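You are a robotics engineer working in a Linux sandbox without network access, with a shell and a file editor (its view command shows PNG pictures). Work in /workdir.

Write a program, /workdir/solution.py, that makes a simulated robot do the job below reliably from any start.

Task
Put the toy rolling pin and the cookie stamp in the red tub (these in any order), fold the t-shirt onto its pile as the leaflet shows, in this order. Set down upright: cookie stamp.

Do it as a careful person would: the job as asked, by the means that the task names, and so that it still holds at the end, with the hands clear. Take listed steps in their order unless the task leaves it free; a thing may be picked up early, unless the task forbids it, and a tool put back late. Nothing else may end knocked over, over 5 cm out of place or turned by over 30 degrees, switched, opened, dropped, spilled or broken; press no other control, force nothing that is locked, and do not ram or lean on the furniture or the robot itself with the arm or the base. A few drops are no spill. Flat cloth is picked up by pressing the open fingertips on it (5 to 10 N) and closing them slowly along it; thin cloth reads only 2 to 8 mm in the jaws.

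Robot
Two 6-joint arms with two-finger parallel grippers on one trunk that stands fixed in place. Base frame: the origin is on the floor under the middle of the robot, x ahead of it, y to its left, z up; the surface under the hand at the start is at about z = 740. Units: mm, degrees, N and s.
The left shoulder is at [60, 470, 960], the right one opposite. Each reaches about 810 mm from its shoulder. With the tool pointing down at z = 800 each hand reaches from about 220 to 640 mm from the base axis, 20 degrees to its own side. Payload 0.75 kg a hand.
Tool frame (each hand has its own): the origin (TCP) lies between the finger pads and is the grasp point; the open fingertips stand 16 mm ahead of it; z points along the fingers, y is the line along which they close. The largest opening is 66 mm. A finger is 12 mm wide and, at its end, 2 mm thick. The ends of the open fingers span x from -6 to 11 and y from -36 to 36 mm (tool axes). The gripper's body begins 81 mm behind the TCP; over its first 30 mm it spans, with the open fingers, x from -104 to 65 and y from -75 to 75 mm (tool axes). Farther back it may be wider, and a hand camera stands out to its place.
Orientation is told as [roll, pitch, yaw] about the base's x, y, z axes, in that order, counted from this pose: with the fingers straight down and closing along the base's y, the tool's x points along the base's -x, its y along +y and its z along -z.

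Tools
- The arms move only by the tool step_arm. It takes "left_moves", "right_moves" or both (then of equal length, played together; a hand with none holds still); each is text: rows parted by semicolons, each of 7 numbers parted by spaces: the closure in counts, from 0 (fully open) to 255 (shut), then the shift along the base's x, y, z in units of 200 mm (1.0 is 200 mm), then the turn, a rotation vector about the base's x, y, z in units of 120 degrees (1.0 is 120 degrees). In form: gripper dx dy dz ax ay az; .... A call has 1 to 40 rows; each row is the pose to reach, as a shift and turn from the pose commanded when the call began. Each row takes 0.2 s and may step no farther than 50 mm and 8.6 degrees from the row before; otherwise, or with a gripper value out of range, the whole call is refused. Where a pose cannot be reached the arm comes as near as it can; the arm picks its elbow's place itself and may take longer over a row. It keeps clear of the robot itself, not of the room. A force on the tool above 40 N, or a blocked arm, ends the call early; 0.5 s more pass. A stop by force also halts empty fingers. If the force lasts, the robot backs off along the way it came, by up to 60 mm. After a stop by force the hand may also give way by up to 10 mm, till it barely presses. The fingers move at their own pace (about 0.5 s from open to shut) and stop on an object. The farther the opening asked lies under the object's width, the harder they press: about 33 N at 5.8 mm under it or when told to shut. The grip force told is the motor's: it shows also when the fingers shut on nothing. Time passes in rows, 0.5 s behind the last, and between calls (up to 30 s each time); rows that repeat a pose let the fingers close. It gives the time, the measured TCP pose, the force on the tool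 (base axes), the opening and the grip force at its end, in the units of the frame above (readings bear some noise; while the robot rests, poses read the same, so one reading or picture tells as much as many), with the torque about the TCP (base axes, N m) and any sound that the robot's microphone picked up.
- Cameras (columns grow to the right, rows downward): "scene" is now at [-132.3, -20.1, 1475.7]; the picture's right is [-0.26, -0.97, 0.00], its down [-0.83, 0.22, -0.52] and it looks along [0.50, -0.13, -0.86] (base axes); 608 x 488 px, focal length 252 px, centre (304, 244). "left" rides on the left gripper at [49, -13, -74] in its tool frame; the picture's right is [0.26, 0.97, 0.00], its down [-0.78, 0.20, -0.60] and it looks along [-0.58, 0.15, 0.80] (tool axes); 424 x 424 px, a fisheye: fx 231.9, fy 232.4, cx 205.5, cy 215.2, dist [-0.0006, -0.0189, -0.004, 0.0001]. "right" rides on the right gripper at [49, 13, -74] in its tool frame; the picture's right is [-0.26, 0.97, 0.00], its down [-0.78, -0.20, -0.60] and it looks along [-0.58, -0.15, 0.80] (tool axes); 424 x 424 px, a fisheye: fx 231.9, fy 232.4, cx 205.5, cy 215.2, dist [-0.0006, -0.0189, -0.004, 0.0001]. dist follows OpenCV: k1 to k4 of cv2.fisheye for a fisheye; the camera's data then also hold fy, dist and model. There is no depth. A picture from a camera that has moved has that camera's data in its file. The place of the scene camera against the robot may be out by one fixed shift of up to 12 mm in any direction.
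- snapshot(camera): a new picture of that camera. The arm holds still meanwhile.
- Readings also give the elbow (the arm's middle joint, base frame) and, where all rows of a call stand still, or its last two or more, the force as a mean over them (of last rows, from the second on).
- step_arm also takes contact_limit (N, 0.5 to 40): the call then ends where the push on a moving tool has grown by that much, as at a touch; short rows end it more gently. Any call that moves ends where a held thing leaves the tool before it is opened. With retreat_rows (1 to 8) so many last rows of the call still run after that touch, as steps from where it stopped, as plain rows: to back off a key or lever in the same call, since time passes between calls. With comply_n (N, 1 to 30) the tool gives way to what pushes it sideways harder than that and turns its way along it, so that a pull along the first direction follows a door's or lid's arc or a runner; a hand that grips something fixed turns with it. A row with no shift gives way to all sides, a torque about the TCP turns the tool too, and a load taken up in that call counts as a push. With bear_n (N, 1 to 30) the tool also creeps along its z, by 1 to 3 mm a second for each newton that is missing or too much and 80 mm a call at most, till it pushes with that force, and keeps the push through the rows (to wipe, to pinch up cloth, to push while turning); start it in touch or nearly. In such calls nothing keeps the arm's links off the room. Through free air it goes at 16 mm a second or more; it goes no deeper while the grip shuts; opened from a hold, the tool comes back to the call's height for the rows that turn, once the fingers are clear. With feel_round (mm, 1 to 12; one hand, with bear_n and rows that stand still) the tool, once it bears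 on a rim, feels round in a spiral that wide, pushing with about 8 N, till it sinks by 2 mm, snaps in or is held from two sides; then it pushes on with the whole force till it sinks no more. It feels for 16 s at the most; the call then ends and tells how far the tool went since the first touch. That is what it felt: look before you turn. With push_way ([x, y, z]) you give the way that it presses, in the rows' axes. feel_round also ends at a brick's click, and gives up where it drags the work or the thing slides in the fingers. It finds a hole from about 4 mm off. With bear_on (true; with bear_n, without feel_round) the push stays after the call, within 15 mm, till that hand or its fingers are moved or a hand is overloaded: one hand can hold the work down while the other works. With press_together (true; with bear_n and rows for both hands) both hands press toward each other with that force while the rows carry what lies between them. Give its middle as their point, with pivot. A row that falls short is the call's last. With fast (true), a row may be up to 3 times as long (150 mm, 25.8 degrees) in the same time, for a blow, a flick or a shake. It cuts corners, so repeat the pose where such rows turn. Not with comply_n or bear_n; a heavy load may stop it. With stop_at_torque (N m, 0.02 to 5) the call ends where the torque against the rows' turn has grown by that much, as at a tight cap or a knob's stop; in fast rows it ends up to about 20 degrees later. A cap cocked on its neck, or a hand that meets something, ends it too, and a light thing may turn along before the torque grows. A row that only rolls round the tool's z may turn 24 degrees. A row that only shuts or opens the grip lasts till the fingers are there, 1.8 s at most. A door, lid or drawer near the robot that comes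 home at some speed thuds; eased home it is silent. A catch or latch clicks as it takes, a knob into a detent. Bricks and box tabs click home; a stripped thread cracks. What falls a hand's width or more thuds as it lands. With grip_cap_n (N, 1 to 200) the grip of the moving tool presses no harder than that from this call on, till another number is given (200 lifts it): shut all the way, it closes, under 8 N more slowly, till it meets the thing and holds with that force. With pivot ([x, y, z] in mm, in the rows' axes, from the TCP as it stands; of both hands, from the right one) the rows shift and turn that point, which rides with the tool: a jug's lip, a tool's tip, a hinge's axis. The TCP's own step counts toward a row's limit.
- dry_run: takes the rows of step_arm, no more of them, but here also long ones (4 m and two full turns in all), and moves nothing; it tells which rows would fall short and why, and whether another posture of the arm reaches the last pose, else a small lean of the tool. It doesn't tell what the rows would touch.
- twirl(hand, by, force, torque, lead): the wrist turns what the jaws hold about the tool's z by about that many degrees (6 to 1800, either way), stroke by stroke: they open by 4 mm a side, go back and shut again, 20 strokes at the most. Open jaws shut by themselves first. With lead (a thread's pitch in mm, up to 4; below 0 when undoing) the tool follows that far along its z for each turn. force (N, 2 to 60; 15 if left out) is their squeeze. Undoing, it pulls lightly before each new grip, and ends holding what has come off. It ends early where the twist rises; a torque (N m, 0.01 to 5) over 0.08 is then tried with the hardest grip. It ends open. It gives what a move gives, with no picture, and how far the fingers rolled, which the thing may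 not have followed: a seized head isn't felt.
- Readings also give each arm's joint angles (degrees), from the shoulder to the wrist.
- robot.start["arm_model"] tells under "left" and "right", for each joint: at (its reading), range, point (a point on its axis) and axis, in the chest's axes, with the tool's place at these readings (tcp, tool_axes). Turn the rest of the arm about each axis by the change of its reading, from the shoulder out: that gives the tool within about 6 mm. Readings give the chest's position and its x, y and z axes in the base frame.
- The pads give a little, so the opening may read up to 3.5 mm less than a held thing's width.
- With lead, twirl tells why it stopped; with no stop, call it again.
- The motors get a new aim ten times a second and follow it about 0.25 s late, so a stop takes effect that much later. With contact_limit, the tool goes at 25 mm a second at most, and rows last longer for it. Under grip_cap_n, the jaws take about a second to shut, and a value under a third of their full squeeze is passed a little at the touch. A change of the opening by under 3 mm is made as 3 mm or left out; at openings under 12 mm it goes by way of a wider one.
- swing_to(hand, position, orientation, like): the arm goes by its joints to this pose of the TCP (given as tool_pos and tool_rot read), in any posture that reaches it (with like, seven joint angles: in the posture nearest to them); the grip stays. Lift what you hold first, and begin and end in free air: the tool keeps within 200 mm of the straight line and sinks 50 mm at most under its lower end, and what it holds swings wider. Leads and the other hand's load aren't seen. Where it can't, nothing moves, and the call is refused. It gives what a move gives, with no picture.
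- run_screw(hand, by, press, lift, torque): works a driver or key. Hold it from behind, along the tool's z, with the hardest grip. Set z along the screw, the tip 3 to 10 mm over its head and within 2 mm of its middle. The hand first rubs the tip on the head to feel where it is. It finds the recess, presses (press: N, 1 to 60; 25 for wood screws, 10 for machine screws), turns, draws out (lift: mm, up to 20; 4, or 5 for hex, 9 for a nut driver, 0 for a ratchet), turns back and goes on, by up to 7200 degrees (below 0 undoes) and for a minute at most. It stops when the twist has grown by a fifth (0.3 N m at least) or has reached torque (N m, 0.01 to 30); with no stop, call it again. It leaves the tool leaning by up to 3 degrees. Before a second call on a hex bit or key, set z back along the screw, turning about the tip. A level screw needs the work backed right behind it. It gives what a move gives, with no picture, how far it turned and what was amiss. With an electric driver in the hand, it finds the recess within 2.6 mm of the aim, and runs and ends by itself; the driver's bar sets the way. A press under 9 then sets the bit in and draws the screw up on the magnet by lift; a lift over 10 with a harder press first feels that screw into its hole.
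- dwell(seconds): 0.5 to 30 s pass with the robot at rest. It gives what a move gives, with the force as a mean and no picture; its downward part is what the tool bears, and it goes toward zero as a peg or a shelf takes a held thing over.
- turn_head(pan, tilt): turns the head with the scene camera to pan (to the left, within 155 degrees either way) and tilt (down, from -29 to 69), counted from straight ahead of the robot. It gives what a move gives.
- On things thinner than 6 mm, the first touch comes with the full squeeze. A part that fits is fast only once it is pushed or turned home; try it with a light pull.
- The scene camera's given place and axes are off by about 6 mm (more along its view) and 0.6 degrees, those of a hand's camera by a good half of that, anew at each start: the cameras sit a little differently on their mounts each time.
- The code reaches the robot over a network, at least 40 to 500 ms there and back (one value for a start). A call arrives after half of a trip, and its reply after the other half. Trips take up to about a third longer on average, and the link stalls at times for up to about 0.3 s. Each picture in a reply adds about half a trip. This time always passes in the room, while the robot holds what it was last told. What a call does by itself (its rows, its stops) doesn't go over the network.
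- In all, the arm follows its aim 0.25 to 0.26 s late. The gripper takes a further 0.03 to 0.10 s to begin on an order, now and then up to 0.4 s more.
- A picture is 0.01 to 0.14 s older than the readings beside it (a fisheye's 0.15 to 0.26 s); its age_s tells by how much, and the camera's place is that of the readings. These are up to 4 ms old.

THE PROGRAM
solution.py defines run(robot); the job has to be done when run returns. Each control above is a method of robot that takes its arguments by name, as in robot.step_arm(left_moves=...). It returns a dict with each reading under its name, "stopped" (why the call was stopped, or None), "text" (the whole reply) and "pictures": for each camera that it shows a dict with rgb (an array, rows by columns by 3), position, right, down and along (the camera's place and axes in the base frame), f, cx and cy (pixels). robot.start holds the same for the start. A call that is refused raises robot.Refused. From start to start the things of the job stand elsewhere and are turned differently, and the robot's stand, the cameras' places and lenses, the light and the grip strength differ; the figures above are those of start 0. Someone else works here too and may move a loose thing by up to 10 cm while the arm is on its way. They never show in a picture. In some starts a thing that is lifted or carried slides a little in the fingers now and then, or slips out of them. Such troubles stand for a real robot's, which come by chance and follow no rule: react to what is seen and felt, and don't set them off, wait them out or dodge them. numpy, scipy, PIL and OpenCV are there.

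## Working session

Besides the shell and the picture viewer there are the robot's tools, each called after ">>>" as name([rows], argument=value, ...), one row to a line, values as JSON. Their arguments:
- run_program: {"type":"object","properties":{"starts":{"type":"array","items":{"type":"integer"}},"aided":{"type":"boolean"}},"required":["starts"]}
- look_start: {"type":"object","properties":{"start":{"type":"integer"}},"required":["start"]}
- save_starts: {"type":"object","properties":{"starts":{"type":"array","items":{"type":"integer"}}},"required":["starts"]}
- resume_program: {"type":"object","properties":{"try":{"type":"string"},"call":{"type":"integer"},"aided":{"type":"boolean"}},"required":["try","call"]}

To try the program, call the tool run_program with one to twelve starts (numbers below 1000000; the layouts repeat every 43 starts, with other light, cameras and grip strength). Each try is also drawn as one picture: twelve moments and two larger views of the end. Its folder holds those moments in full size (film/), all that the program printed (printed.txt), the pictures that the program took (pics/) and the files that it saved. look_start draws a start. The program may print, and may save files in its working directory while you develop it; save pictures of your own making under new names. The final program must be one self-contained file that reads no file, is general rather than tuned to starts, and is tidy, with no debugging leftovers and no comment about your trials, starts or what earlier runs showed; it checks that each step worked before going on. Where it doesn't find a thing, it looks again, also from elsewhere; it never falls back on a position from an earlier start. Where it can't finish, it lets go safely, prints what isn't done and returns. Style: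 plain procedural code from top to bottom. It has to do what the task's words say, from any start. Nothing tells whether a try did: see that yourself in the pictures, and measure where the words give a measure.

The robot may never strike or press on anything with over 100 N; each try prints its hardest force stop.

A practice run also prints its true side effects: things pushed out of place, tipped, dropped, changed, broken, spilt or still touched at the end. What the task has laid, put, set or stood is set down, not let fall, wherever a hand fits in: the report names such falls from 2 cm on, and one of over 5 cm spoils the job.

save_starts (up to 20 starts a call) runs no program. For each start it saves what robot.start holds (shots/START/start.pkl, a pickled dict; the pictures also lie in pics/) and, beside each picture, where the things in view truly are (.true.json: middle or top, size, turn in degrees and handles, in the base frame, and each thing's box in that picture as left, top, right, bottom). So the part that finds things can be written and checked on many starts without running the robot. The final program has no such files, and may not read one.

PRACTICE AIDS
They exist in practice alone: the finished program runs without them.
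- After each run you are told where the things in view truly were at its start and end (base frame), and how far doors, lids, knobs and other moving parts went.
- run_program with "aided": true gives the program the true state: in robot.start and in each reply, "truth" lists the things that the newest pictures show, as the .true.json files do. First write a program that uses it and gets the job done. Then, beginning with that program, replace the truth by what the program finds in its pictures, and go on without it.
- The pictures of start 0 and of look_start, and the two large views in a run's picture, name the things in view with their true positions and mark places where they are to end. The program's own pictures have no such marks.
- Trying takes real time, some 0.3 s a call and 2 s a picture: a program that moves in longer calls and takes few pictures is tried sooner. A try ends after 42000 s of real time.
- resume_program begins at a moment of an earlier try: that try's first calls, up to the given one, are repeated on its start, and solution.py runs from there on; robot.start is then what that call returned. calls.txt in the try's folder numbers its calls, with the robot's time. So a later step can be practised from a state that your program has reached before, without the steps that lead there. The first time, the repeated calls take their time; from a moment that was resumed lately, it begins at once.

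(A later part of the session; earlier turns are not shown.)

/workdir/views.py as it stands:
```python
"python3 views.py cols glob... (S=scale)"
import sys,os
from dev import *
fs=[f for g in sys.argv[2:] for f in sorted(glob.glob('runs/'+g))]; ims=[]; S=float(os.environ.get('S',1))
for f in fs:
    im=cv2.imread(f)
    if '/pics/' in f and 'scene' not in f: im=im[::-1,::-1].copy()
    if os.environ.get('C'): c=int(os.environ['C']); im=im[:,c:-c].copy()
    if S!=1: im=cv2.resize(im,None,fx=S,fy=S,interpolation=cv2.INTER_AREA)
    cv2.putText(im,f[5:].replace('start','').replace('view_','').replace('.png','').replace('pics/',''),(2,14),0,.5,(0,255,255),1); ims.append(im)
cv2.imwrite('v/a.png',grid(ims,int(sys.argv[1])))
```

>>> run_program(starts=[1,13,21,15,11,19,0,3,9,10,16,26], aided=true)

```text
start 1: the program ran to its end; ended at 71 s after 52 calls; force stops 1, the hardest at 48 N; side effects: kid tub was pushed out of place; picture: runs/025_start1/film.png
truly, at the start (base frame, mm): toy rolling pin middle [272.0, 189.0, 756.0], turned -98.0 degrees; kid tub top [455.0, 260.0, 744.0], turned -90.0 degrees; cookie stamp middle [387.0, 145.0, 771.0], turned -105.0 degrees; teal t-shirt middle [455.0, -90.0, 742.0], its own corners (two of the hem, then the upper outer ends) [[237.0, 43.0, 742.0], [264.0, -257.0, 743.0], [576.0, -310.0, 743.0], [536.0, 149.0, 743.0]], the middle of its top edge [634.0, -74.0, 742.0], 100% lying open; red tub middle [455.0, 260.0, 762.0], turned -90.0 degrees
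truly, at the end (base frame, mm): toy rolling pin middle [644.0, 427.0, 773.0], turned -5.0 degrees; kid tub top [673.0, 453.0, 744.0], turned -80.0 degrees; cookie stamp middle [603.0, 464.0, 775.0], turned -55.0 degrees; teal t-shirt middle [455.0, -90.0, 742.0], its own corners (two of the hem, then the upper outer ends) [[237.0, 43.0, 742.0], [264.0, -257.0, 743.0], [576.0, -310.0, 743.0], [536.0, 149.0, 743.0]], the middle of its top edge [634.0, -74.0, 742.0], 100% lying open; jam tart middle [315.0, -665.0, 750.0], turned -90.0 degrees; chocolate brownie middle [405.0, -665.0, 751.0], turned -95.0 degrees; honey bun middle [315.0, -750.0, 752.0], turned -90.0 degrees; folded yellow t-shirt middle [383.0, -456.0, 770.0], turned -81.0 degrees; cake square middle [405.0, -750.0, 752.0], turned -86.0 degrees; hexagon cake middle [295.0, 660.0, 758.0], turned -90.0 degrees; folded pink t-shirt middle [388.0, -447.0, 750.0], turned -83.0 degrees; white pastry box inner wall middle [390.0, -852.0, 741.0], turned to 0.0 degrees (shut 90.0, open 0.0); birthday candle middle [424.0, 720.0, 775.0], turned -90.0 degrees; white pastry box wall top middle [390.0, -879.0, 741.0], turned to -0.0 degrees (shut 90.0, open 0.0); white pastry box right front ear middle [284.0, -906.0, 741.0], turned to -0.0 degrees (shut 90.0, open 0.0); hexagon cake middle [295.0, 750.0, 758.0], turned -90.0 degrees
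truly, parts that move: white pastry box inner wall turns from 90 (shut) to 0 (open) degrees: 0 at the start, 0 to 0 on the way, 0 at the end; white pastry box wall top turns from 90 (shut) to 0 (open) degrees: -0 at the start, -0 to -0 on the way, -0 at the end; white pastry box right front ear turns from 90 (shut) to 0 (open) degrees: -0 at the start, -0 to -0 on the way, -0 at the end; white pastry box front wall turns from 90 (shut) to 0 (open) degrees: -0 at the start, -0 to -0 on the way, -0 at the end; white pastry box left front ear turns from 90 (shut) to 0 (open) degrees: -0 at the start, -0 to -0 on the way, -0 at the end
TROUBLE the cookie stamp is not to be seen

start 13: the program ran to its end; ended at 187 s after 100 calls; force stops 0; side effects: none; picture: runs/025_start13/film.png
truly, at the start (base frame, mm): toy rolling pin middle [327.0, 151.0, 756.0], turned 67.0 degrees; kid tub top [505.0, 110.0, 744.0], turned -90.0 degrees; cookie stamp middle [442.0, -51.0, 771.0], turned -58.0 degrees; teal t-shirt middle [505.0, -239.0, 742.0], its own corners (two of the hem, then the upper outer ends) [[287.0, -107.0, 742.0], [314.0, -407.0, 743.0], [626.0, -460.0, 743.0], [586.0, -1.0, 743.0]], the middle of its top edge [684.0, -224.0, 742.0], 100% lying open; red tub middle [505.0, 110.0, 762.0], turned -90.0 degrees; folded yellow t-shirt middle [399.0, -598.0, 770.0], turned -88.0 degrees; folded pink t-shirt middle [405.0, -593.0, 750.0], turned -91.0 degrees
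truly, at the end (base frame, mm): toy rolling pin middle [518.0, 90.0, 760.0], turned -176.0 degrees; kid tub top [505.0, 101.0, 744.0], turned -88.0 degrees; cookie stamp middle [437.0, 118.0, 775.0], turned -45.0 degrees; teal t-shirt middle [438.0, -615.0, 792.0], its own corners (two of the hem, then the upper outer ends) [[444.0, -576.0, 782.0], [469.0, -656.0, 792.0], [478.0, -629.0, 782.0], [529.0, -582.0, 741.0]], the middle of its top edge [477.0, -594.0, 783.0], 28% lying open; hexagon cake middle [345.0, 510.0, 758.0], turned -90.0 degrees; folded yellow t-shirt middle [399.0, -598.0, 770.0], turned -88.0 degrees; folded pink t-shirt middle [405.0, -593.0, 750.0], turned -91.0 degrees; hexagon cake middle [345.0, 600.0, 758.0], turned -90.0 degrees; jam tart middle [365.0, -815.0, 750.0], turned -90.0 degrees; low wooden block middle [450.0, 620.0, 753.0], turned -90.0 degrees; chocolate brownie middle [455.0, -815.0, 751.0], turned -95.0 degrees; honey bun middle [365.0, -900.0, 752.0], turned -90.0 degrees; cake square middle [455.0, -900.0, 752.0], turned -86.0 degrees; t-shirt leaflet middle [683.0, -751.0, 873.0], turned -82.0 degrees
truly, parts that move: white pastry box inner wall turns from 90 (shut) to 0 (open) degrees: 0 at the start, 0 to 0 on the way, 0 at the end

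start 21: the program ran to its end; ended at 255 s after 123 calls; force stops 0; side effects: none; picture: runs/025_start21/film.png
truly, at the start (base frame, mm): toy rolling pin middle [382.0, 135.0, 756.0], turned -76.0 degrees; kid tub top [555.0, 110.0, 744.0], turned -90.0 degrees; cookie stamp middle [438.0, 4.0, 771.0], turned -82.0 degrees; teal t-shirt middle [555.0, -239.0, 742.0], its own corners (two of the hem, then the upper outer ends) [[337.0, -107.0, 742.0], [364.0, -407.0, 743.0], [676.0, -460.0, 743.0], [636.0, -1.0, 743.0]], the middle of its top edge [734.0, -224.0, 742.0], 100% lying open; red tub middle [555.0, 110.0, 762.0], turned -90.0 degrees
truly, at the end (base frame, mm): toy rolling pin middle [566.0, 96.0, 760.0], turned 5.0 degrees; kid tub top [556.0, 110.0, 744.0], turned -90.0 degrees; cookie stamp middle [495.0, 135.0, 775.0], turned -69.0 degrees; teal t-shirt middle [487.0, -587.0, 794.0], its own corners (two of the hem, then the upper outer ends) [[578.0, -600.0, 782.0], [537.0, -697.0, 788.0], [505.0, -576.0, 793.0], [487.0, -629.0, 796.0]], the middle of its top edge [574.0, -637.0, 785.0], 26% lying open; hexagon cake middle [395.0, 510.0, 758.0], turned -90.0 degrees; folded yellow t-shirt middle [495.0, -591.0, 770.0], turned -112.0 degrees; hexagon cake middle [395.0, 600.0, 758.0], turned -90.0 degrees; folded pink t-shirt middle [498.0, -588.0, 750.0], turned -115.0 degrees; jam tart middle [415.0, -815.0, 750.0], turned -90.0 degrees; chocolate brownie middle [505.0, -815.0, 751.0], turned -95.0 degrees; low wooden block middle [500.0, 620.0, 753.0], turned -90.0 degrees; honey bun middle [415.0, -900.0, 752.0], turned -90.0 degrees; cake square middle [505.0, -900.0, 752.0], turned -86.0 degrees
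truly, parts that move: white pastry box inner wall turns from 90 (shut) to 0 (open) degrees: 0 at the start, 0 to 0 on the way, 0 at the end

start 15: the program ran to its end; ended at 139 s after 86 calls; force stops 0; side effects: none; picture: runs/025_start15/film.png
truly, at the start (base frame, mm): toy rolling pin middle [323.0, 146.0, 756.0], turned -106.0 degrees; kid tub top [505.0, 210.0, 744.0], turned -90.0 degrees; cookie stamp middle [461.0, 61.0, 771.0], turned -70.0 degrees; teal t-shirt middle [505.0, -140.0, 742.0], its own corners (two of the hem, then the upper outer ends) [[287.0, -7.0, 742.0], [314.0, -307.0, 743.0], [626.0, -360.0, 743.0], [586.0, 99.0, 743.0]], the middle of its top edge [684.0, -124.0, 742.0], 100% lying open; red tub middle [505.0, 210.0, 762.0], turned -90.0 degrees; folded yellow t-shirt middle [399.0, -442.0, 770.0], turned -89.0 degrees; folded pink t-shirt middle [405.0, -437.0, 750.0], turned -91.0 degrees
truly, at the end (base frame, mm): toy rolling pin middle [549.0, 186.0, 773.0], turned 5.0 degrees; kid tub top [515.0, 185.0, 744.0], turned -98.0 degrees; cookie stamp middle [446.0, 217.0, 775.0], turned -66.0 degrees; teal t-shirt middle [505.0, -140.0, 742.0], its own corners (two of the hem, then the upper outer ends) [[287.0, -7.0, 742.0], [314.0, -307.0, 743.0], [626.0, -360.0, 743.0], [586.0, 99.0, 743.0]], the middle of its top edge [684.0, -124.0, 742.0], 100% lying open; red tub middle [515.0, 185.0, 762.0], turned -98.0 degrees; jam tart middle [365.0, -715.0, 750.0], turned -90.0 degrees; chocolate brownie middle [455.0, -715.0, 751.0], turned -95.0 degrees; folded yellow t-shirt middle [399.0, -442.0, 770.0], turned -89.0 degrees; honey bun middle [365.0, -800.0, 752.0], turned -90.0 degrees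; folded pink t-shirt middle [405.0, -437.0, 750.0], turned -91.0 degrees; cake square middle [455.0, -800.0, 752.0], turned -86.0 degrees; white pastry box inner wall middle [440.0, -902.0, 741.0], turned to 0.0 degrees (shut 90.0, open 0.0); t-shirt leaflet middle [682.0, -642.0, 873.0], turned -98.0 degrees; white pastry box right front ear middle [334.0, -956.0, 741.0], turned to -0.0 degrees (shut 90.0, open 0.0); white pastry box wall top middle [440.0, -929.0, 741.0], turned to -0.0 degrees (shut 90.0, open 0.0); white pastry box front wall middle [440.0, -957.0, 741.0], turned to -0.0 degrees (shut 90.0, open 0.0)
truly, parts that move: white pastry box inner wall turns from 90 (shut) to 0 (open) degrees: 0 at the start, 0 to 0 on the way, 0 at the end; white pastry box right front ear turns from 90 (shut) to 0 (open) degrees: -0 at the start, -0 to -0 on the way, -0 at the end; white pastry box wall top turns from 90 (shut) to 0 (open) degrees: -0 at the start, -0 to -0 on the way, -0 at the end; white pastry box front wall turns from 90 (shut) to 0 (open) degrees: -0 at the start, -0 to -0 on the way, -0 at the end
TROUBLE the toys could not be set in the tub

start 11: the program ran to its end; ended at 184 s after 97 calls; force stops 0; side effects: none; picture: runs/025_start11/film.png
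truly, at the start (base frame, mm): toy rolling pin middle [354.0, 167.0, 756.0], turned -96.0 degrees; kid tub top [555.0, 160.0, 744.0], turned -90.0 degrees; cookie stamp middle [430.0, 37.0, 771.0], turned -104.0 degrees; teal t-shirt middle [555.0, -189.0, 742.0], its own corners (two of the hem, then the upper outer ends) [[337.0, -57.0, 742.0], [364.0, -357.0, 743.0], [676.0, -410.0, 743.0], [635.0, 49.0, 743.0]], the middle of its top edge [734.0, -174.0, 742.0], 100% lying open; red tub middle [555.0, 160.0, 762.0], turned -90.0 degrees
truly, at the end (base frame, mm): toy rolling pin middle [560.0, 147.0, 760.0], turned 5.0 degrees; kid tub top [555.0, 159.0, 744.0], turned -90.0 degrees; cookie stamp middle [492.0, 185.0, 775.0], turned -88.0 degrees; teal t-shirt middle [423.0, -599.0, 791.0], its own corners (two of the hem, then the upper outer ends) [[521.0, -533.0, 789.0], [494.0, -661.0, 793.0], [455.0, -594.0, 789.0], [491.0, -594.0, 786.0]], the middle of its top edge [508.0, -622.0, 792.0], 28% lying open; folded yellow t-shirt middle [454.0, -583.0, 770.0], turned -85.0 degrees; hexagon cake middle [395.0, 560.0, 758.0], turned -90.0 degrees; folded pink t-shirt middle [460.0, -576.0, 750.0], turned -88.0 degrees; jam tart middle [415.0, -765.0, 750.0], turned -90.0 degrees; hexagon cake middle [395.0, 650.0, 758.0], turned -90.0 degrees; chocolate brownie middle [505.0, -765.0, 751.0], turned -95.0 degrees; honey bun middle [415.0, -850.0, 752.0], turned -90.0 degrees; cake square middle [505.0, -850.0, 752.0], turned -86.0 degrees; low wooden block middle [500.0, 670.0, 753.0], turned -90.0 degrees; t-shirt leaflet middle [705.0, -652.0, 873.0], turned -90.0 degrees
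truly, parts that move: white pastry box inner wall turns from 90 (shut) to 0 (open) degrees: 0 at the start, 0 to 0 on the way, 0 at the end; white pastry box wall top turns from 90 (shut) to 0 (open) degrees: -0 at the start, -0 to -0 on the way, -0 at the end; white pastry box right front ear turns from 90 (shut) to 0 (open) degrees: -0 at the start, -0 to -0 on the way, -0 at the end

start 19: the program ran to its end; ended at 209 s after 97 calls; force stops 0; side effects: none; picture: runs/025_start19/film.png
truly, at the start (base frame, mm): toy rolling pin middle [284.0, 159.0, 756.0], turned -68.0 degrees; kid tub top [455.0, 160.0, 744.0], turned -90.0 degrees; cookie stamp middle [306.0, -7.0, 771.0], turned -73.0 degrees; teal t-shirt middle [455.0, -190.0, 742.0], its own corners (two of the hem, then the upper outer ends) [[237.0, -57.0, 742.0], [264.0, -357.0, 743.0], [576.0, -410.0, 743.0], [536.0, 49.0, 743.0]], the middle of its top edge [634.0, -174.0, 742.0], 100% lying open; red tub middle [455.0, 160.0, 762.0], turned -90.0 degrees
truly, at the end (base frame, mm): toy rolling pin middle [454.0, 147.0, 760.0], turned 3.0 degrees; kid tub top [455.0, 160.0, 744.0], turned -90.0 degrees; cookie stamp middle [389.0, 180.0, 775.0], turned -52.0 degrees; teal t-shirt middle [362.0, -563.0, 795.0], its own corners (two of the hem, then the upper outer ends) [[373.0, -437.0, 764.0], [458.0, -624.0, 760.0], [408.0, -531.0, 783.0], [423.0, -545.0, 791.0]], the middle of its top edge [447.0, -547.0, 788.0], 28% lying open; folded yellow t-shirt middle [384.0, -552.0, 770.0], turned -67.0 degrees; hexagon cake middle [295.0, 560.0, 758.0], turned -90.0 degrees; folded pink t-shirt middle [386.0, -541.0, 750.0], turned -69.0 degrees; jam tart middle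 [315.0, -765.0, 750.0], turned -90.0 degrees; chocolate brownie middle [405.0, -765.0, 751.0], turned -95.0 degrees; birthday candle middle [424.0, 620.0, 775.0], turned -90.0 degrees; hexagon cake middle [295.0, 650.0, 758.0], turned -90.0 degrees; honey bun middle [315.0, -850.0, 752.0], turned -90.0 degrees; birthday candle middle [424.0, 670.0, 775.0], turned -90.0 degrees; cake square middle [405.0, -850.0, 752.0], turned -86.0 degrees; low wooden block middle [400.0, 670.0, 753.0], turned -90.0 degrees; t-shirt leaflet middle [668.0, -669.0, 873.0], turned -89.0 degrees
truly, parts that move: white pastry box inner wall turns from 90 (shut) to 0 (open) degrees: 0 at the start, 0 to 0 on the way, 0 at the end; white pastry box wall top turns from 90 (shut) to 0 (open) degrees: -0 at the start, -0 to -0 on the way, -0 at the end

start 0: the program ran to its end; ended at 190 s after 97 calls; force stops 0; side effects: none; picture: runs/025_start0/film.png
truly, at the start (base frame, mm): toy rolling pin middle [337.0, 117.0, 756.0], turned -70.0 degrees; kid tub top [505.0, 110.0, 744.0], turned -90.0 degrees; cookie stamp middle [446.0, -34.0, 771.0], turned -109.0 degrees; teal t-shirt middle [505.0, -239.0, 742.0], its own corners (two of the hem, then the upper outer ends) [[287.0, -107.0, 742.0], [314.0, -407.0, 743.0], [626.0, -460.0, 743.0], [586.0, -1.0, 743.0]], the middle of its top edge [684.0, -224.0, 742.0], 100% lying open; red tub middle [505.0, 110.0, 762.0], turned -90.0 degrees; hexagon cake middle [345.0, 510.0, 758.0], turned -90.0 degrees
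truly, at the end (base frame, mm): toy rolling pin middle [519.0, 98.0, 760.0], turned 3.0 degrees; kid tub top [505.0, 110.0, 744.0], turned -90.0 degrees; cookie stamp middle [436.0, 135.0, 775.0], turned -99.0 degrees; teal t-shirt middle [457.0, -573.0, 793.0], its own corners (two of the hem, then the upper outer ends) [[473.0, -509.0, 783.0], [519.0, -616.0, 782.0], [566.0, -584.0, 751.0], [514.0, -511.0, 777.0]], the middle of its top edge [487.0, -569.0, 782.0], 29% lying open; hexagon cake middle [345.0, 510.0, 758.0], turned -90.0 degrees; folded yellow t-shirt middle [425.0, -575.0, 770.0], turned -74.0 degrees; folded pink t-shirt middle [429.0, -565.0, 750.0], turned -77.0 degrees; hexagon cake middle [345.0, 600.0, 758.0], turned -90.0 degrees; birthday candle middle [474.0, 570.0, 775.0], turned -90.0 degrees; jam tart middle [365.0, -815.0, 750.0], turned -90.0 degrees; low wooden block middle [450.0, 620.0, 753.0], turned -90.0 degrees; chocolate brownie middle [455.0, -815.0, 751.0], turned -95.0 degrees; honey bun middle [365.0, -900.0, 752.0], turned -90.0 degrees; cake square middle [455.0, -900.0, 752.0], turned -86.0 degrees
truly, parts that move: white pastry box inner wall turns from 90 (shut) to 0 (open) degrees: 0 at the start, 0 to 0 on the way, 0 at the end

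start 3: the program ran to its end; ended at 244 s after 118 calls; force stops 0; side effects: none; picture: runs/025_start3/film.png
truly, at the start (base frame, mm): toy rolling pin middle [371.0, 156.0, 756.0], turned 79.0 degrees; kid tub top [555.0, 160.0, 744.0], turned -90.0 degrees; cookie stamp middle [440.0, -7.0, 771.0], turned -114.0 degrees; teal t-shirt middle [555.0, -190.0, 742.0], its own corners (two of the hem, then the upper outer ends) [[337.0, -57.0, 742.0], [364.0, -357.0, 743.0], [676.0, -410.0, 743.0], [636.0, 49.0, 743.0]], the middle of its top edge [734.0, -174.0, 742.0], 100% lying open; red tub middle [555.0, 160.0, 762.0], turned -90.0 degrees
truly, at the end (base frame, mm): toy rolling pin middle [575.0, 145.0, 760.0], turned -174.0 degrees; kid tub top [556.0, 159.0, 744.0], turned -90.0 degrees; cookie stamp middle [490.0, 179.0, 775.0], turned -95.0 degrees; teal t-shirt middle [466.0, -515.0, 796.0], its own corners (two of the hem, then the upper outer ends) [[488.0, -426.0, 775.0], [506.0, -561.0, 782.0], [474.0, -491.0, 790.0], [455.0, -572.0, 801.0]], the middle of its top edge [542.0, -571.0, 783.0], 24% lying open; hexagon cake middle [395.0, 560.0, 758.0], turned -90.0 degrees; folded yellow t-shirt middle [469.0, -518.0, 770.0], turned -108.0 degrees; jam tart middle [415.0, -765.0, 750.0], turned -90.0 degrees; folded pink t-shirt middle [472.0, -515.0, 750.0], turned -111.0 degrees; hexagon cake middle [395.0, 650.0, 758.0], turned -90.0 degrees; chocolate brownie middle [505.0, -765.0, 751.0], turned -95.0 degrees; honey bun middle [415.0, -850.0, 752.0], turned -90.0 degrees; low wooden block middle [500.0, 670.0, 753.0], turned -90.0 degrees; cake square middle [505.0, -850.0, 752.0], turned -86.0 degrees
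truly, parts that move: white pastry box inner wall turns from 90 (shut) to 0 (open) degrees: 0 at the start, 0 to 0 on the way, 0 at the end

start 9: the program ran to its end; ended at 35 s after 30 calls; force stops 1, the hardest at 44 N; side effects: cookie stamp was let fall 2 cm into its place; picture: runs/025_start9/film.png
truly, at the start (base frame, mm): toy rolling pin middle [283.0, 204.0, 756.0], turned -87.0 degrees; kid tub top [455.0, 260.0, 744.0], turned -90.0 degrees; cookie stamp middle [396.0, 107.0, 771.0], turned -99.0 degrees; teal t-shirt middle [455.0, -90.0, 742.0], its own corners (two of the hem, then the upper outer ends) [[237.0, 43.0, 742.0], [264.0, -257.0, 743.0], [576.0, -310.0, 743.0], [536.0, 149.0, 743.0]], the middle of its top edge [634.0, -74.0, 742.0], 100% lying open; red tub middle [455.0, 260.0, 762.0], turned -90.0 degrees
truly, at the end (base frame, mm): toy rolling pin middle [283.0, 204.0, 756.0], turned -87.0 degrees; kid tub top [461.0, 259.0, 744.0], turned -90.0 degrees; cookie stamp middle [419.0, 239.0, 764.0], turned 171.0 degrees; teal t-shirt middle [455.0, -90.0, 742.0], its own corners (two of the hem, then the upper outer ends) [[237.0, 43.0, 742.0], [264.0, -257.0, 743.0], [576.0, -310.0, 743.0], [536.0, 149.0, 743.0]], the middle of its top edge [634.0, -74.0, 742.0], 100% lying open; jam tart middle [315.0, -665.0, 750.0], turned -90.0 degrees; chocolate brownie middle [405.0, -665.0, 751.0], turned -95.0 degrees; honey bun middle [315.0, -750.0, 752.0], turned -90.0 degrees; cake square middle [405.0, -750.0, 752.0], turned -86.0 degrees; folded yellow t-shirt middle [363.0, -420.0, 770.0], turned -97.0 degrees; hexagon cake middle [295.0, 660.0, 758.0], turned -90.0 degrees; folded pink t-shirt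 middle [368.0, -416.0, 750.0], turned -99.0 degrees; red tub middle [461.0, 259.0, 762.0], turned -90.0 degrees; white pastry box inner wall middle [390.0, -852.0, 741.0], turned to 0.0 degrees (shut 90.0, open 0.0); t-shirt leaflet middle [629.0, -558.0, 873.0], turned -89.0 degrees; white pastry box wall top middle [390.0, -879.0, 741.0], turned to -0.0 degrees (shut 90.0, open 0.0); birthday candle middle [424.0, 720.0, 775.0], turned -90.0 degrees
truly, parts that move: white pastry box inner wall turns from 90 (shut) to 0 (open) degrees: 0 at the start, 0 to 0 on the way, 0 at the end; white pastry box wall top turns from 90 (shut) to 0 (open) degrees: -0 at the start, -0 to -0 on the way, -0 at the end; white pastry box right front ear turns from 90 (shut) to 0 (open) degrees: -0 at the start, -0 to -0 on the way, -0 at the end; white pastry box front wall turns from 90 (shut) to 0 (open) degrees: -0 at the start, -0 to -0 on the way, -0 at the end
TROUBLE the cookie stamp is not to be seen

start 10: the program ran to its end; ended at 222 s after 118 calls; force stops 0; side effects: none; picture: runs/025_start10/film.png
truly, at the start (base frame, mm): toy rolling pin middle [327.0, 166.0, 756.0], turned 119.0 degrees; kid tub top [505.0, 160.0, 744.0], turned -90.0 degrees; cookie stamp middle [368.0, 19.0, 771.0], turned -51.0 degrees; teal t-shirt middle [505.0, -190.0, 742.0], its own corners (two of the hem, then the upper outer ends) [[287.0, -57.0, 742.0], [314.0, -357.0, 743.0], [626.0, -410.0, 743.0], [586.0, 49.0, 743.0]], the middle of its top edge [684.0, -174.0, 742.0], 100% lying open; red tub middle [505.0, 160.0, 762.0], turned -90.0 degrees
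truly, at the end (base frame, mm): toy rolling pin middle [514.0, 152.0, 760.0], turned -175.0 degrees; kid tub top [505.0, 162.0, 744.0], turned -91.0 degrees; cookie stamp middle [444.0, 189.0, 775.0], turned -32.0 degrees; teal t-shirt middle [380.0, -577.0, 793.0], its own corners (two of the hem, then the upper outer ends) [[470.0, -546.0, 784.0], [464.0, -641.0, 782.0], [353.0, -544.0, 788.0], [406.0, -631.0, 805.0]], the middle of its top edge [479.0, -584.0, 782.0], 26% lying open; folded yellow t-shirt middle [414.0, -588.0, 770.0], turned -89.0 degrees; hexagon cake middle [345.0, 560.0, 758.0], turned -90.0 degrees; folded pink t-shirt middle [420.0, -583.0, 750.0], turned -91.0 degrees; jam tart middle [365.0, -765.0, 750.0], turned -90.0 degrees; chocolate brownie middle [455.0, -765.0, 751.0], turned -95.0 degrees; hexagon cake middle [345.0, 650.0, 758.0], turned -90.0 degrees; honey bun middle [365.0, -850.0, 752.0], turned -90.0 degrees; cake square middle [455.0, -850.0, 752.0], turned -86.0 degrees; low wooden block middle [450.0, 670.0, 753.0], turned -90.0 degrees; red tub middle [505.0, 162.0, 762.0], turned -91.0 degrees; white pastry box inner wall middle [440.0, -952.0, 741.0], turned to 0.0 degrees (shut 90.0, open 0.0); t-shirt leaflet middle [706.0, -704.0, 873.0], turned -86.0 degrees
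truly, parts that move: white pastry box inner wall turns from 90 (shut) to 0 (open) degrees: 0 at the start, 0 to 0 on the way, 0 at the end; white pastry box wall top turns from 90 (shut) to 0 (open) degrees: -0 at the start, -0 to -0 on the way, -0 at the end

start 16: the program ran to its end; ended at 236 s after 118 calls; force stops 0; side effects: none; picture: runs/025_start16/film.png
truly, at the start (base frame, mm): toy rolling pin middle [282.0, 118.0, 756.0], turned -81.0 degrees; kid tub top [455.0, 160.0, 744.0], turned -90.0 degrees; cookie stamp middle [383.0, 33.0, 771.0], turned -99.0 degrees; teal t-shirt middle [455.0, -190.0, 742.0], its own corners (two of the hem, then the upper outer ends) [[237.0, -57.0, 742.0], [264.0, -357.0, 743.0], [576.0, -410.0, 743.0], [536.0, 49.0, 743.0]], the middle of its top edge [634.0, -174.0, 742.0], 100% lying open; red tub middle [455.0, 160.0, 762.0], turned -90.0 degrees
truly, at the end (base frame, mm): toy rolling pin middle [447.0, 139.0, 760.0], turned 3.0 degrees; kid tub top [456.0, 149.0, 744.0], turned -90.0 degrees; cookie stamp middle [382.0, 170.0, 775.0], turned -89.0 degrees; teal t-shirt middle [380.0, -537.0, 792.0], its own corners (two of the hem, then the upper outer ends) [[509.0, -519.0, 751.0], [413.0, -661.0, 781.0], [396.0, -492.0, 794.0], [364.0, -590.0, 792.0]], the middle of its top edge [447.0, -599.0, 783.0], 29% lying open; folded yellow t-shirt middle [383.0, -550.0, 770.0], turned -118.0 degrees; hexagon cake middle [295.0, 560.0, 758.0], turned -90.0 degrees; folded pink t-shirt middle [385.0, -547.0, 750.0], turned -120.0 degrees; jam tart middle [315.0, -765.0, 750.0], turned -90.0 degrees; chocolate brownie middle [405.0, -765.0, 751.0], turned -95.0 degrees; hexagon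 cake middle [295.0, 650.0, 758.0], turned -90.0 degrees; honey bun middle [315.0, -850.0, 752.0], turned -90.0 degrees; cake square middle [405.0, -850.0, 752.0], turned -86.0 degrees; low wooden block middle [400.0, 670.0, 753.0], turned -90.0 degrees; t-shirt leaflet middle [647.0, -669.0, 873.0], turned -84.0 degrees; red tub middle [456.0, 149.0, 762.0], turned -90.0 degrees; white pastry box inner wall middle [390.0, -952.0, 741.0], turned to 0.0 degrees (shut 90.0, open 0.0)
truly, parts that move: white pastry box inner wall turns from 90 (shut) to 0 (open) degrees: 0 at the start, 0 to 0 on the way, 0 at the end; white pastry box wall top turns from 90 (shut) to 0 (open) degrees: -0 at the start, -0 to -0 on the way, -0 at the end

start 26: the program ran to its end; ended at 137 s after 88 calls; force stops 0; side effects: none; picture: runs/025_start26/film.png
truly, at the start (base frame, mm): toy rolling pin middle [313.0, 90.0, 756.0], turned -92.0 degrees; kid tub top [505.0, 210.0, 744.0], turned -90.0 degrees; cookie stamp middle [445.0, 102.0, 771.0], turned -78.0 degrees; teal t-shirt middle [505.0, -140.0, 742.0], its own corners (two of the hem, then the upper outer ends) [[287.0, -7.0, 742.0], [314.0, -307.0, 743.0], [626.0, -360.0, 743.0], [586.0, 99.0, 743.0]], the middle of its top edge [684.0, -124.0, 742.0], 100% lying open; red tub middle [505.0, 210.0, 762.0], turned -90.0 degrees
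truly, at the end (base frame, mm): toy rolling pin middle [543.0, 218.0, 773.0], turned 14.0 degrees; kid tub top [511.0, 210.0, 744.0], turned -89.0 degrees; cookie stamp middle [441.0, 233.0, 775.0], turned -65.0 degrees; teal t-shirt middle [505.0, -140.0, 742.0], its own corners (two of the hem, then the upper outer ends) [[287.0, -7.0, 742.0], [314.0, -307.0, 743.0], [626.0, -360.0, 743.0], [586.0, 99.0, 743.0]], the middle of its top edge [684.0, -124.0, 742.0], 100% lying open; red tub middle [511.0, 210.0, 762.0], turned -89.0 degrees; jam tart middle [365.0, -715.0, 750.0], turned -90.0 degrees; folded yellow t-shirt middle [403.0, -456.0, 770.0], turned -99.0 degrees; chocolate brownie middle [455.0, -715.0, 751.0], turned -95.0 degrees; honey bun middle [365.0, -800.0, 752.0], turned -90.0 degrees; folded pink t-shirt middle [408.0, -452.0, 750.0], turned -102.0 degrees; cake square middle [455.0, -800.0, 752.0], turned -86.0 degrees; t-shirt leaflet middle [648.0, -613.0, 873.0], turned -91.0 degrees; white pastry box inner wall middle [440.0, -902.0, 741.0], turned to 0.0 degrees (shut 90.0, open 0.0); white pastry box right front ear middle [334.0, -956.0, 741.0], turned to -0.0 degrees (shut 90.0, open 0.0); white pastry box wall top middle [440.0, -929.0, 741.0], turned to -0.0 degrees (shut 90.0, open 0.0); white pastry box front wall middle [440.0, -957.0, 741.0], turned to -0.0 degrees (shut 90.0, open 0.0)
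truly, parts that move: white pastry box inner wall turns from 90 (shut) to 0 (open) degrees: 0 at the start, 0 to 0 on the way, 0 at the end; white pastry box right front ear turns from 90 (shut) to 0 (open) degrees: -0 at the start, -0 to -0 on the way, -0 at the end; white pastry box wall top turns from 90 (shut) to 0 (open) degrees: -0 at the start, -0 to -0 on the way, -0 at the end; white pastry box front wall turns from 90 (shut) to 0 (open) degrees: -0 at the start, -0 to -0 on the way, -0 at the end
TROUBLE the toys could not be set in the tub
```

```bash
cd /workdir; for d in runs/025_*; do echo ${d#*start} $(grep JOB $d/log.txt | cut -c14- | sed 's/); upto.*//') '|' $(grep -E "N (half|packet)" $d/log.txt | cut -c4-30) '|' $(grep -E "  T " $d/log.txt | awk '{printf "%s ",$5}') '|' $(grep -E "M[0-9]+ .*set_in" $d/log.txt | head -4| sed 's/.* d //; s/ fit /:/'); done; C=50 S=.8 python3 views.py 4 '025_start0/view_[1345].png' '025_start11/view_[1345].png' '025_start13/view_[1345].png' '025_start19/view_[1345].png'
```

```text
0 H=1,w4=30,in4=10 | half -1 186 396 [443,-22,7 packet -86 233 198 | 769 782 832 816 | [-2,-14]:0.54 [-2,-14]:0.54 [-4,-16]:0.66 [-22,4]:0.76
1 H=1,w4=66,in4=30 | | | [5,-4]:0.72 [32,16]:0.15 [116,88]:0.28 [26,13]:0.17
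10 hz=100,gap=65,w4=66,in4=24 | packet 2 189 195 | 763 769 794 826 816 | [-5,14]:0.91 [-1,11]:0.80 [-4,0]:0.56
11 H=1 | half 0 166 399 [476,-35,74 packet -86 193 215 | 763 781 844 817 | [0,6]:0.89 [0,0]:0.70 [-4,6]:0.59
13 H=1,rev=235,w4=40,in4=12 | half -1 164 383 [440,-26,7 packet -103 192 180 | 763 782 830 821 | [-2,11]:0.92 [-5,-2]:0.76 [-24,6]:0.66
15 hz=75,gap=50 | | | [4,-8]:0.65 [9,-15]:0.75 [-42,-4]:0.64
16 hz=55,gap=38,w4=40,in4=10 | packet 2 205 205 | 766 770 788 831 821 | [-15,-10]:0.72 [-14,-13]:0.84 [-36,-2]:0.59
19 H=1,rev=195,w4=66,in4=24 | half -1 157 388 [449,-25,7 packet -97 205 195 | 764 783 845 834 | [-2,5]:0.86 [-4,-4]:0.79 [-4,-6]:0.65
21 hz=75,gap=30,zend=40,cs=45,ch=35 | packet -1 198 211 | 764 779 778 828 813 | [-16,8]:0.85 [-16,8]:0.71 [-6,-2]:0.65
26 hz=90,gap=45,w3=32,ins=10,zend=55,cs=55,ch=40 | | | [6,-5]:0.58 [6,-5]:0.58 [11,-8]:0.76 [-38,-2]:0.62
3 hz=75,gap=45,ui=24,zend=30,cs=40,ch=30 | packet -3 193 158 | 766 777 799 826 816 | [10,-3]:0.74 [15,-2]:0.76 [-14,6]:0.61
9 H=1,sh=(345,90),sy=5 | | | [-9,-2]:0.83
```

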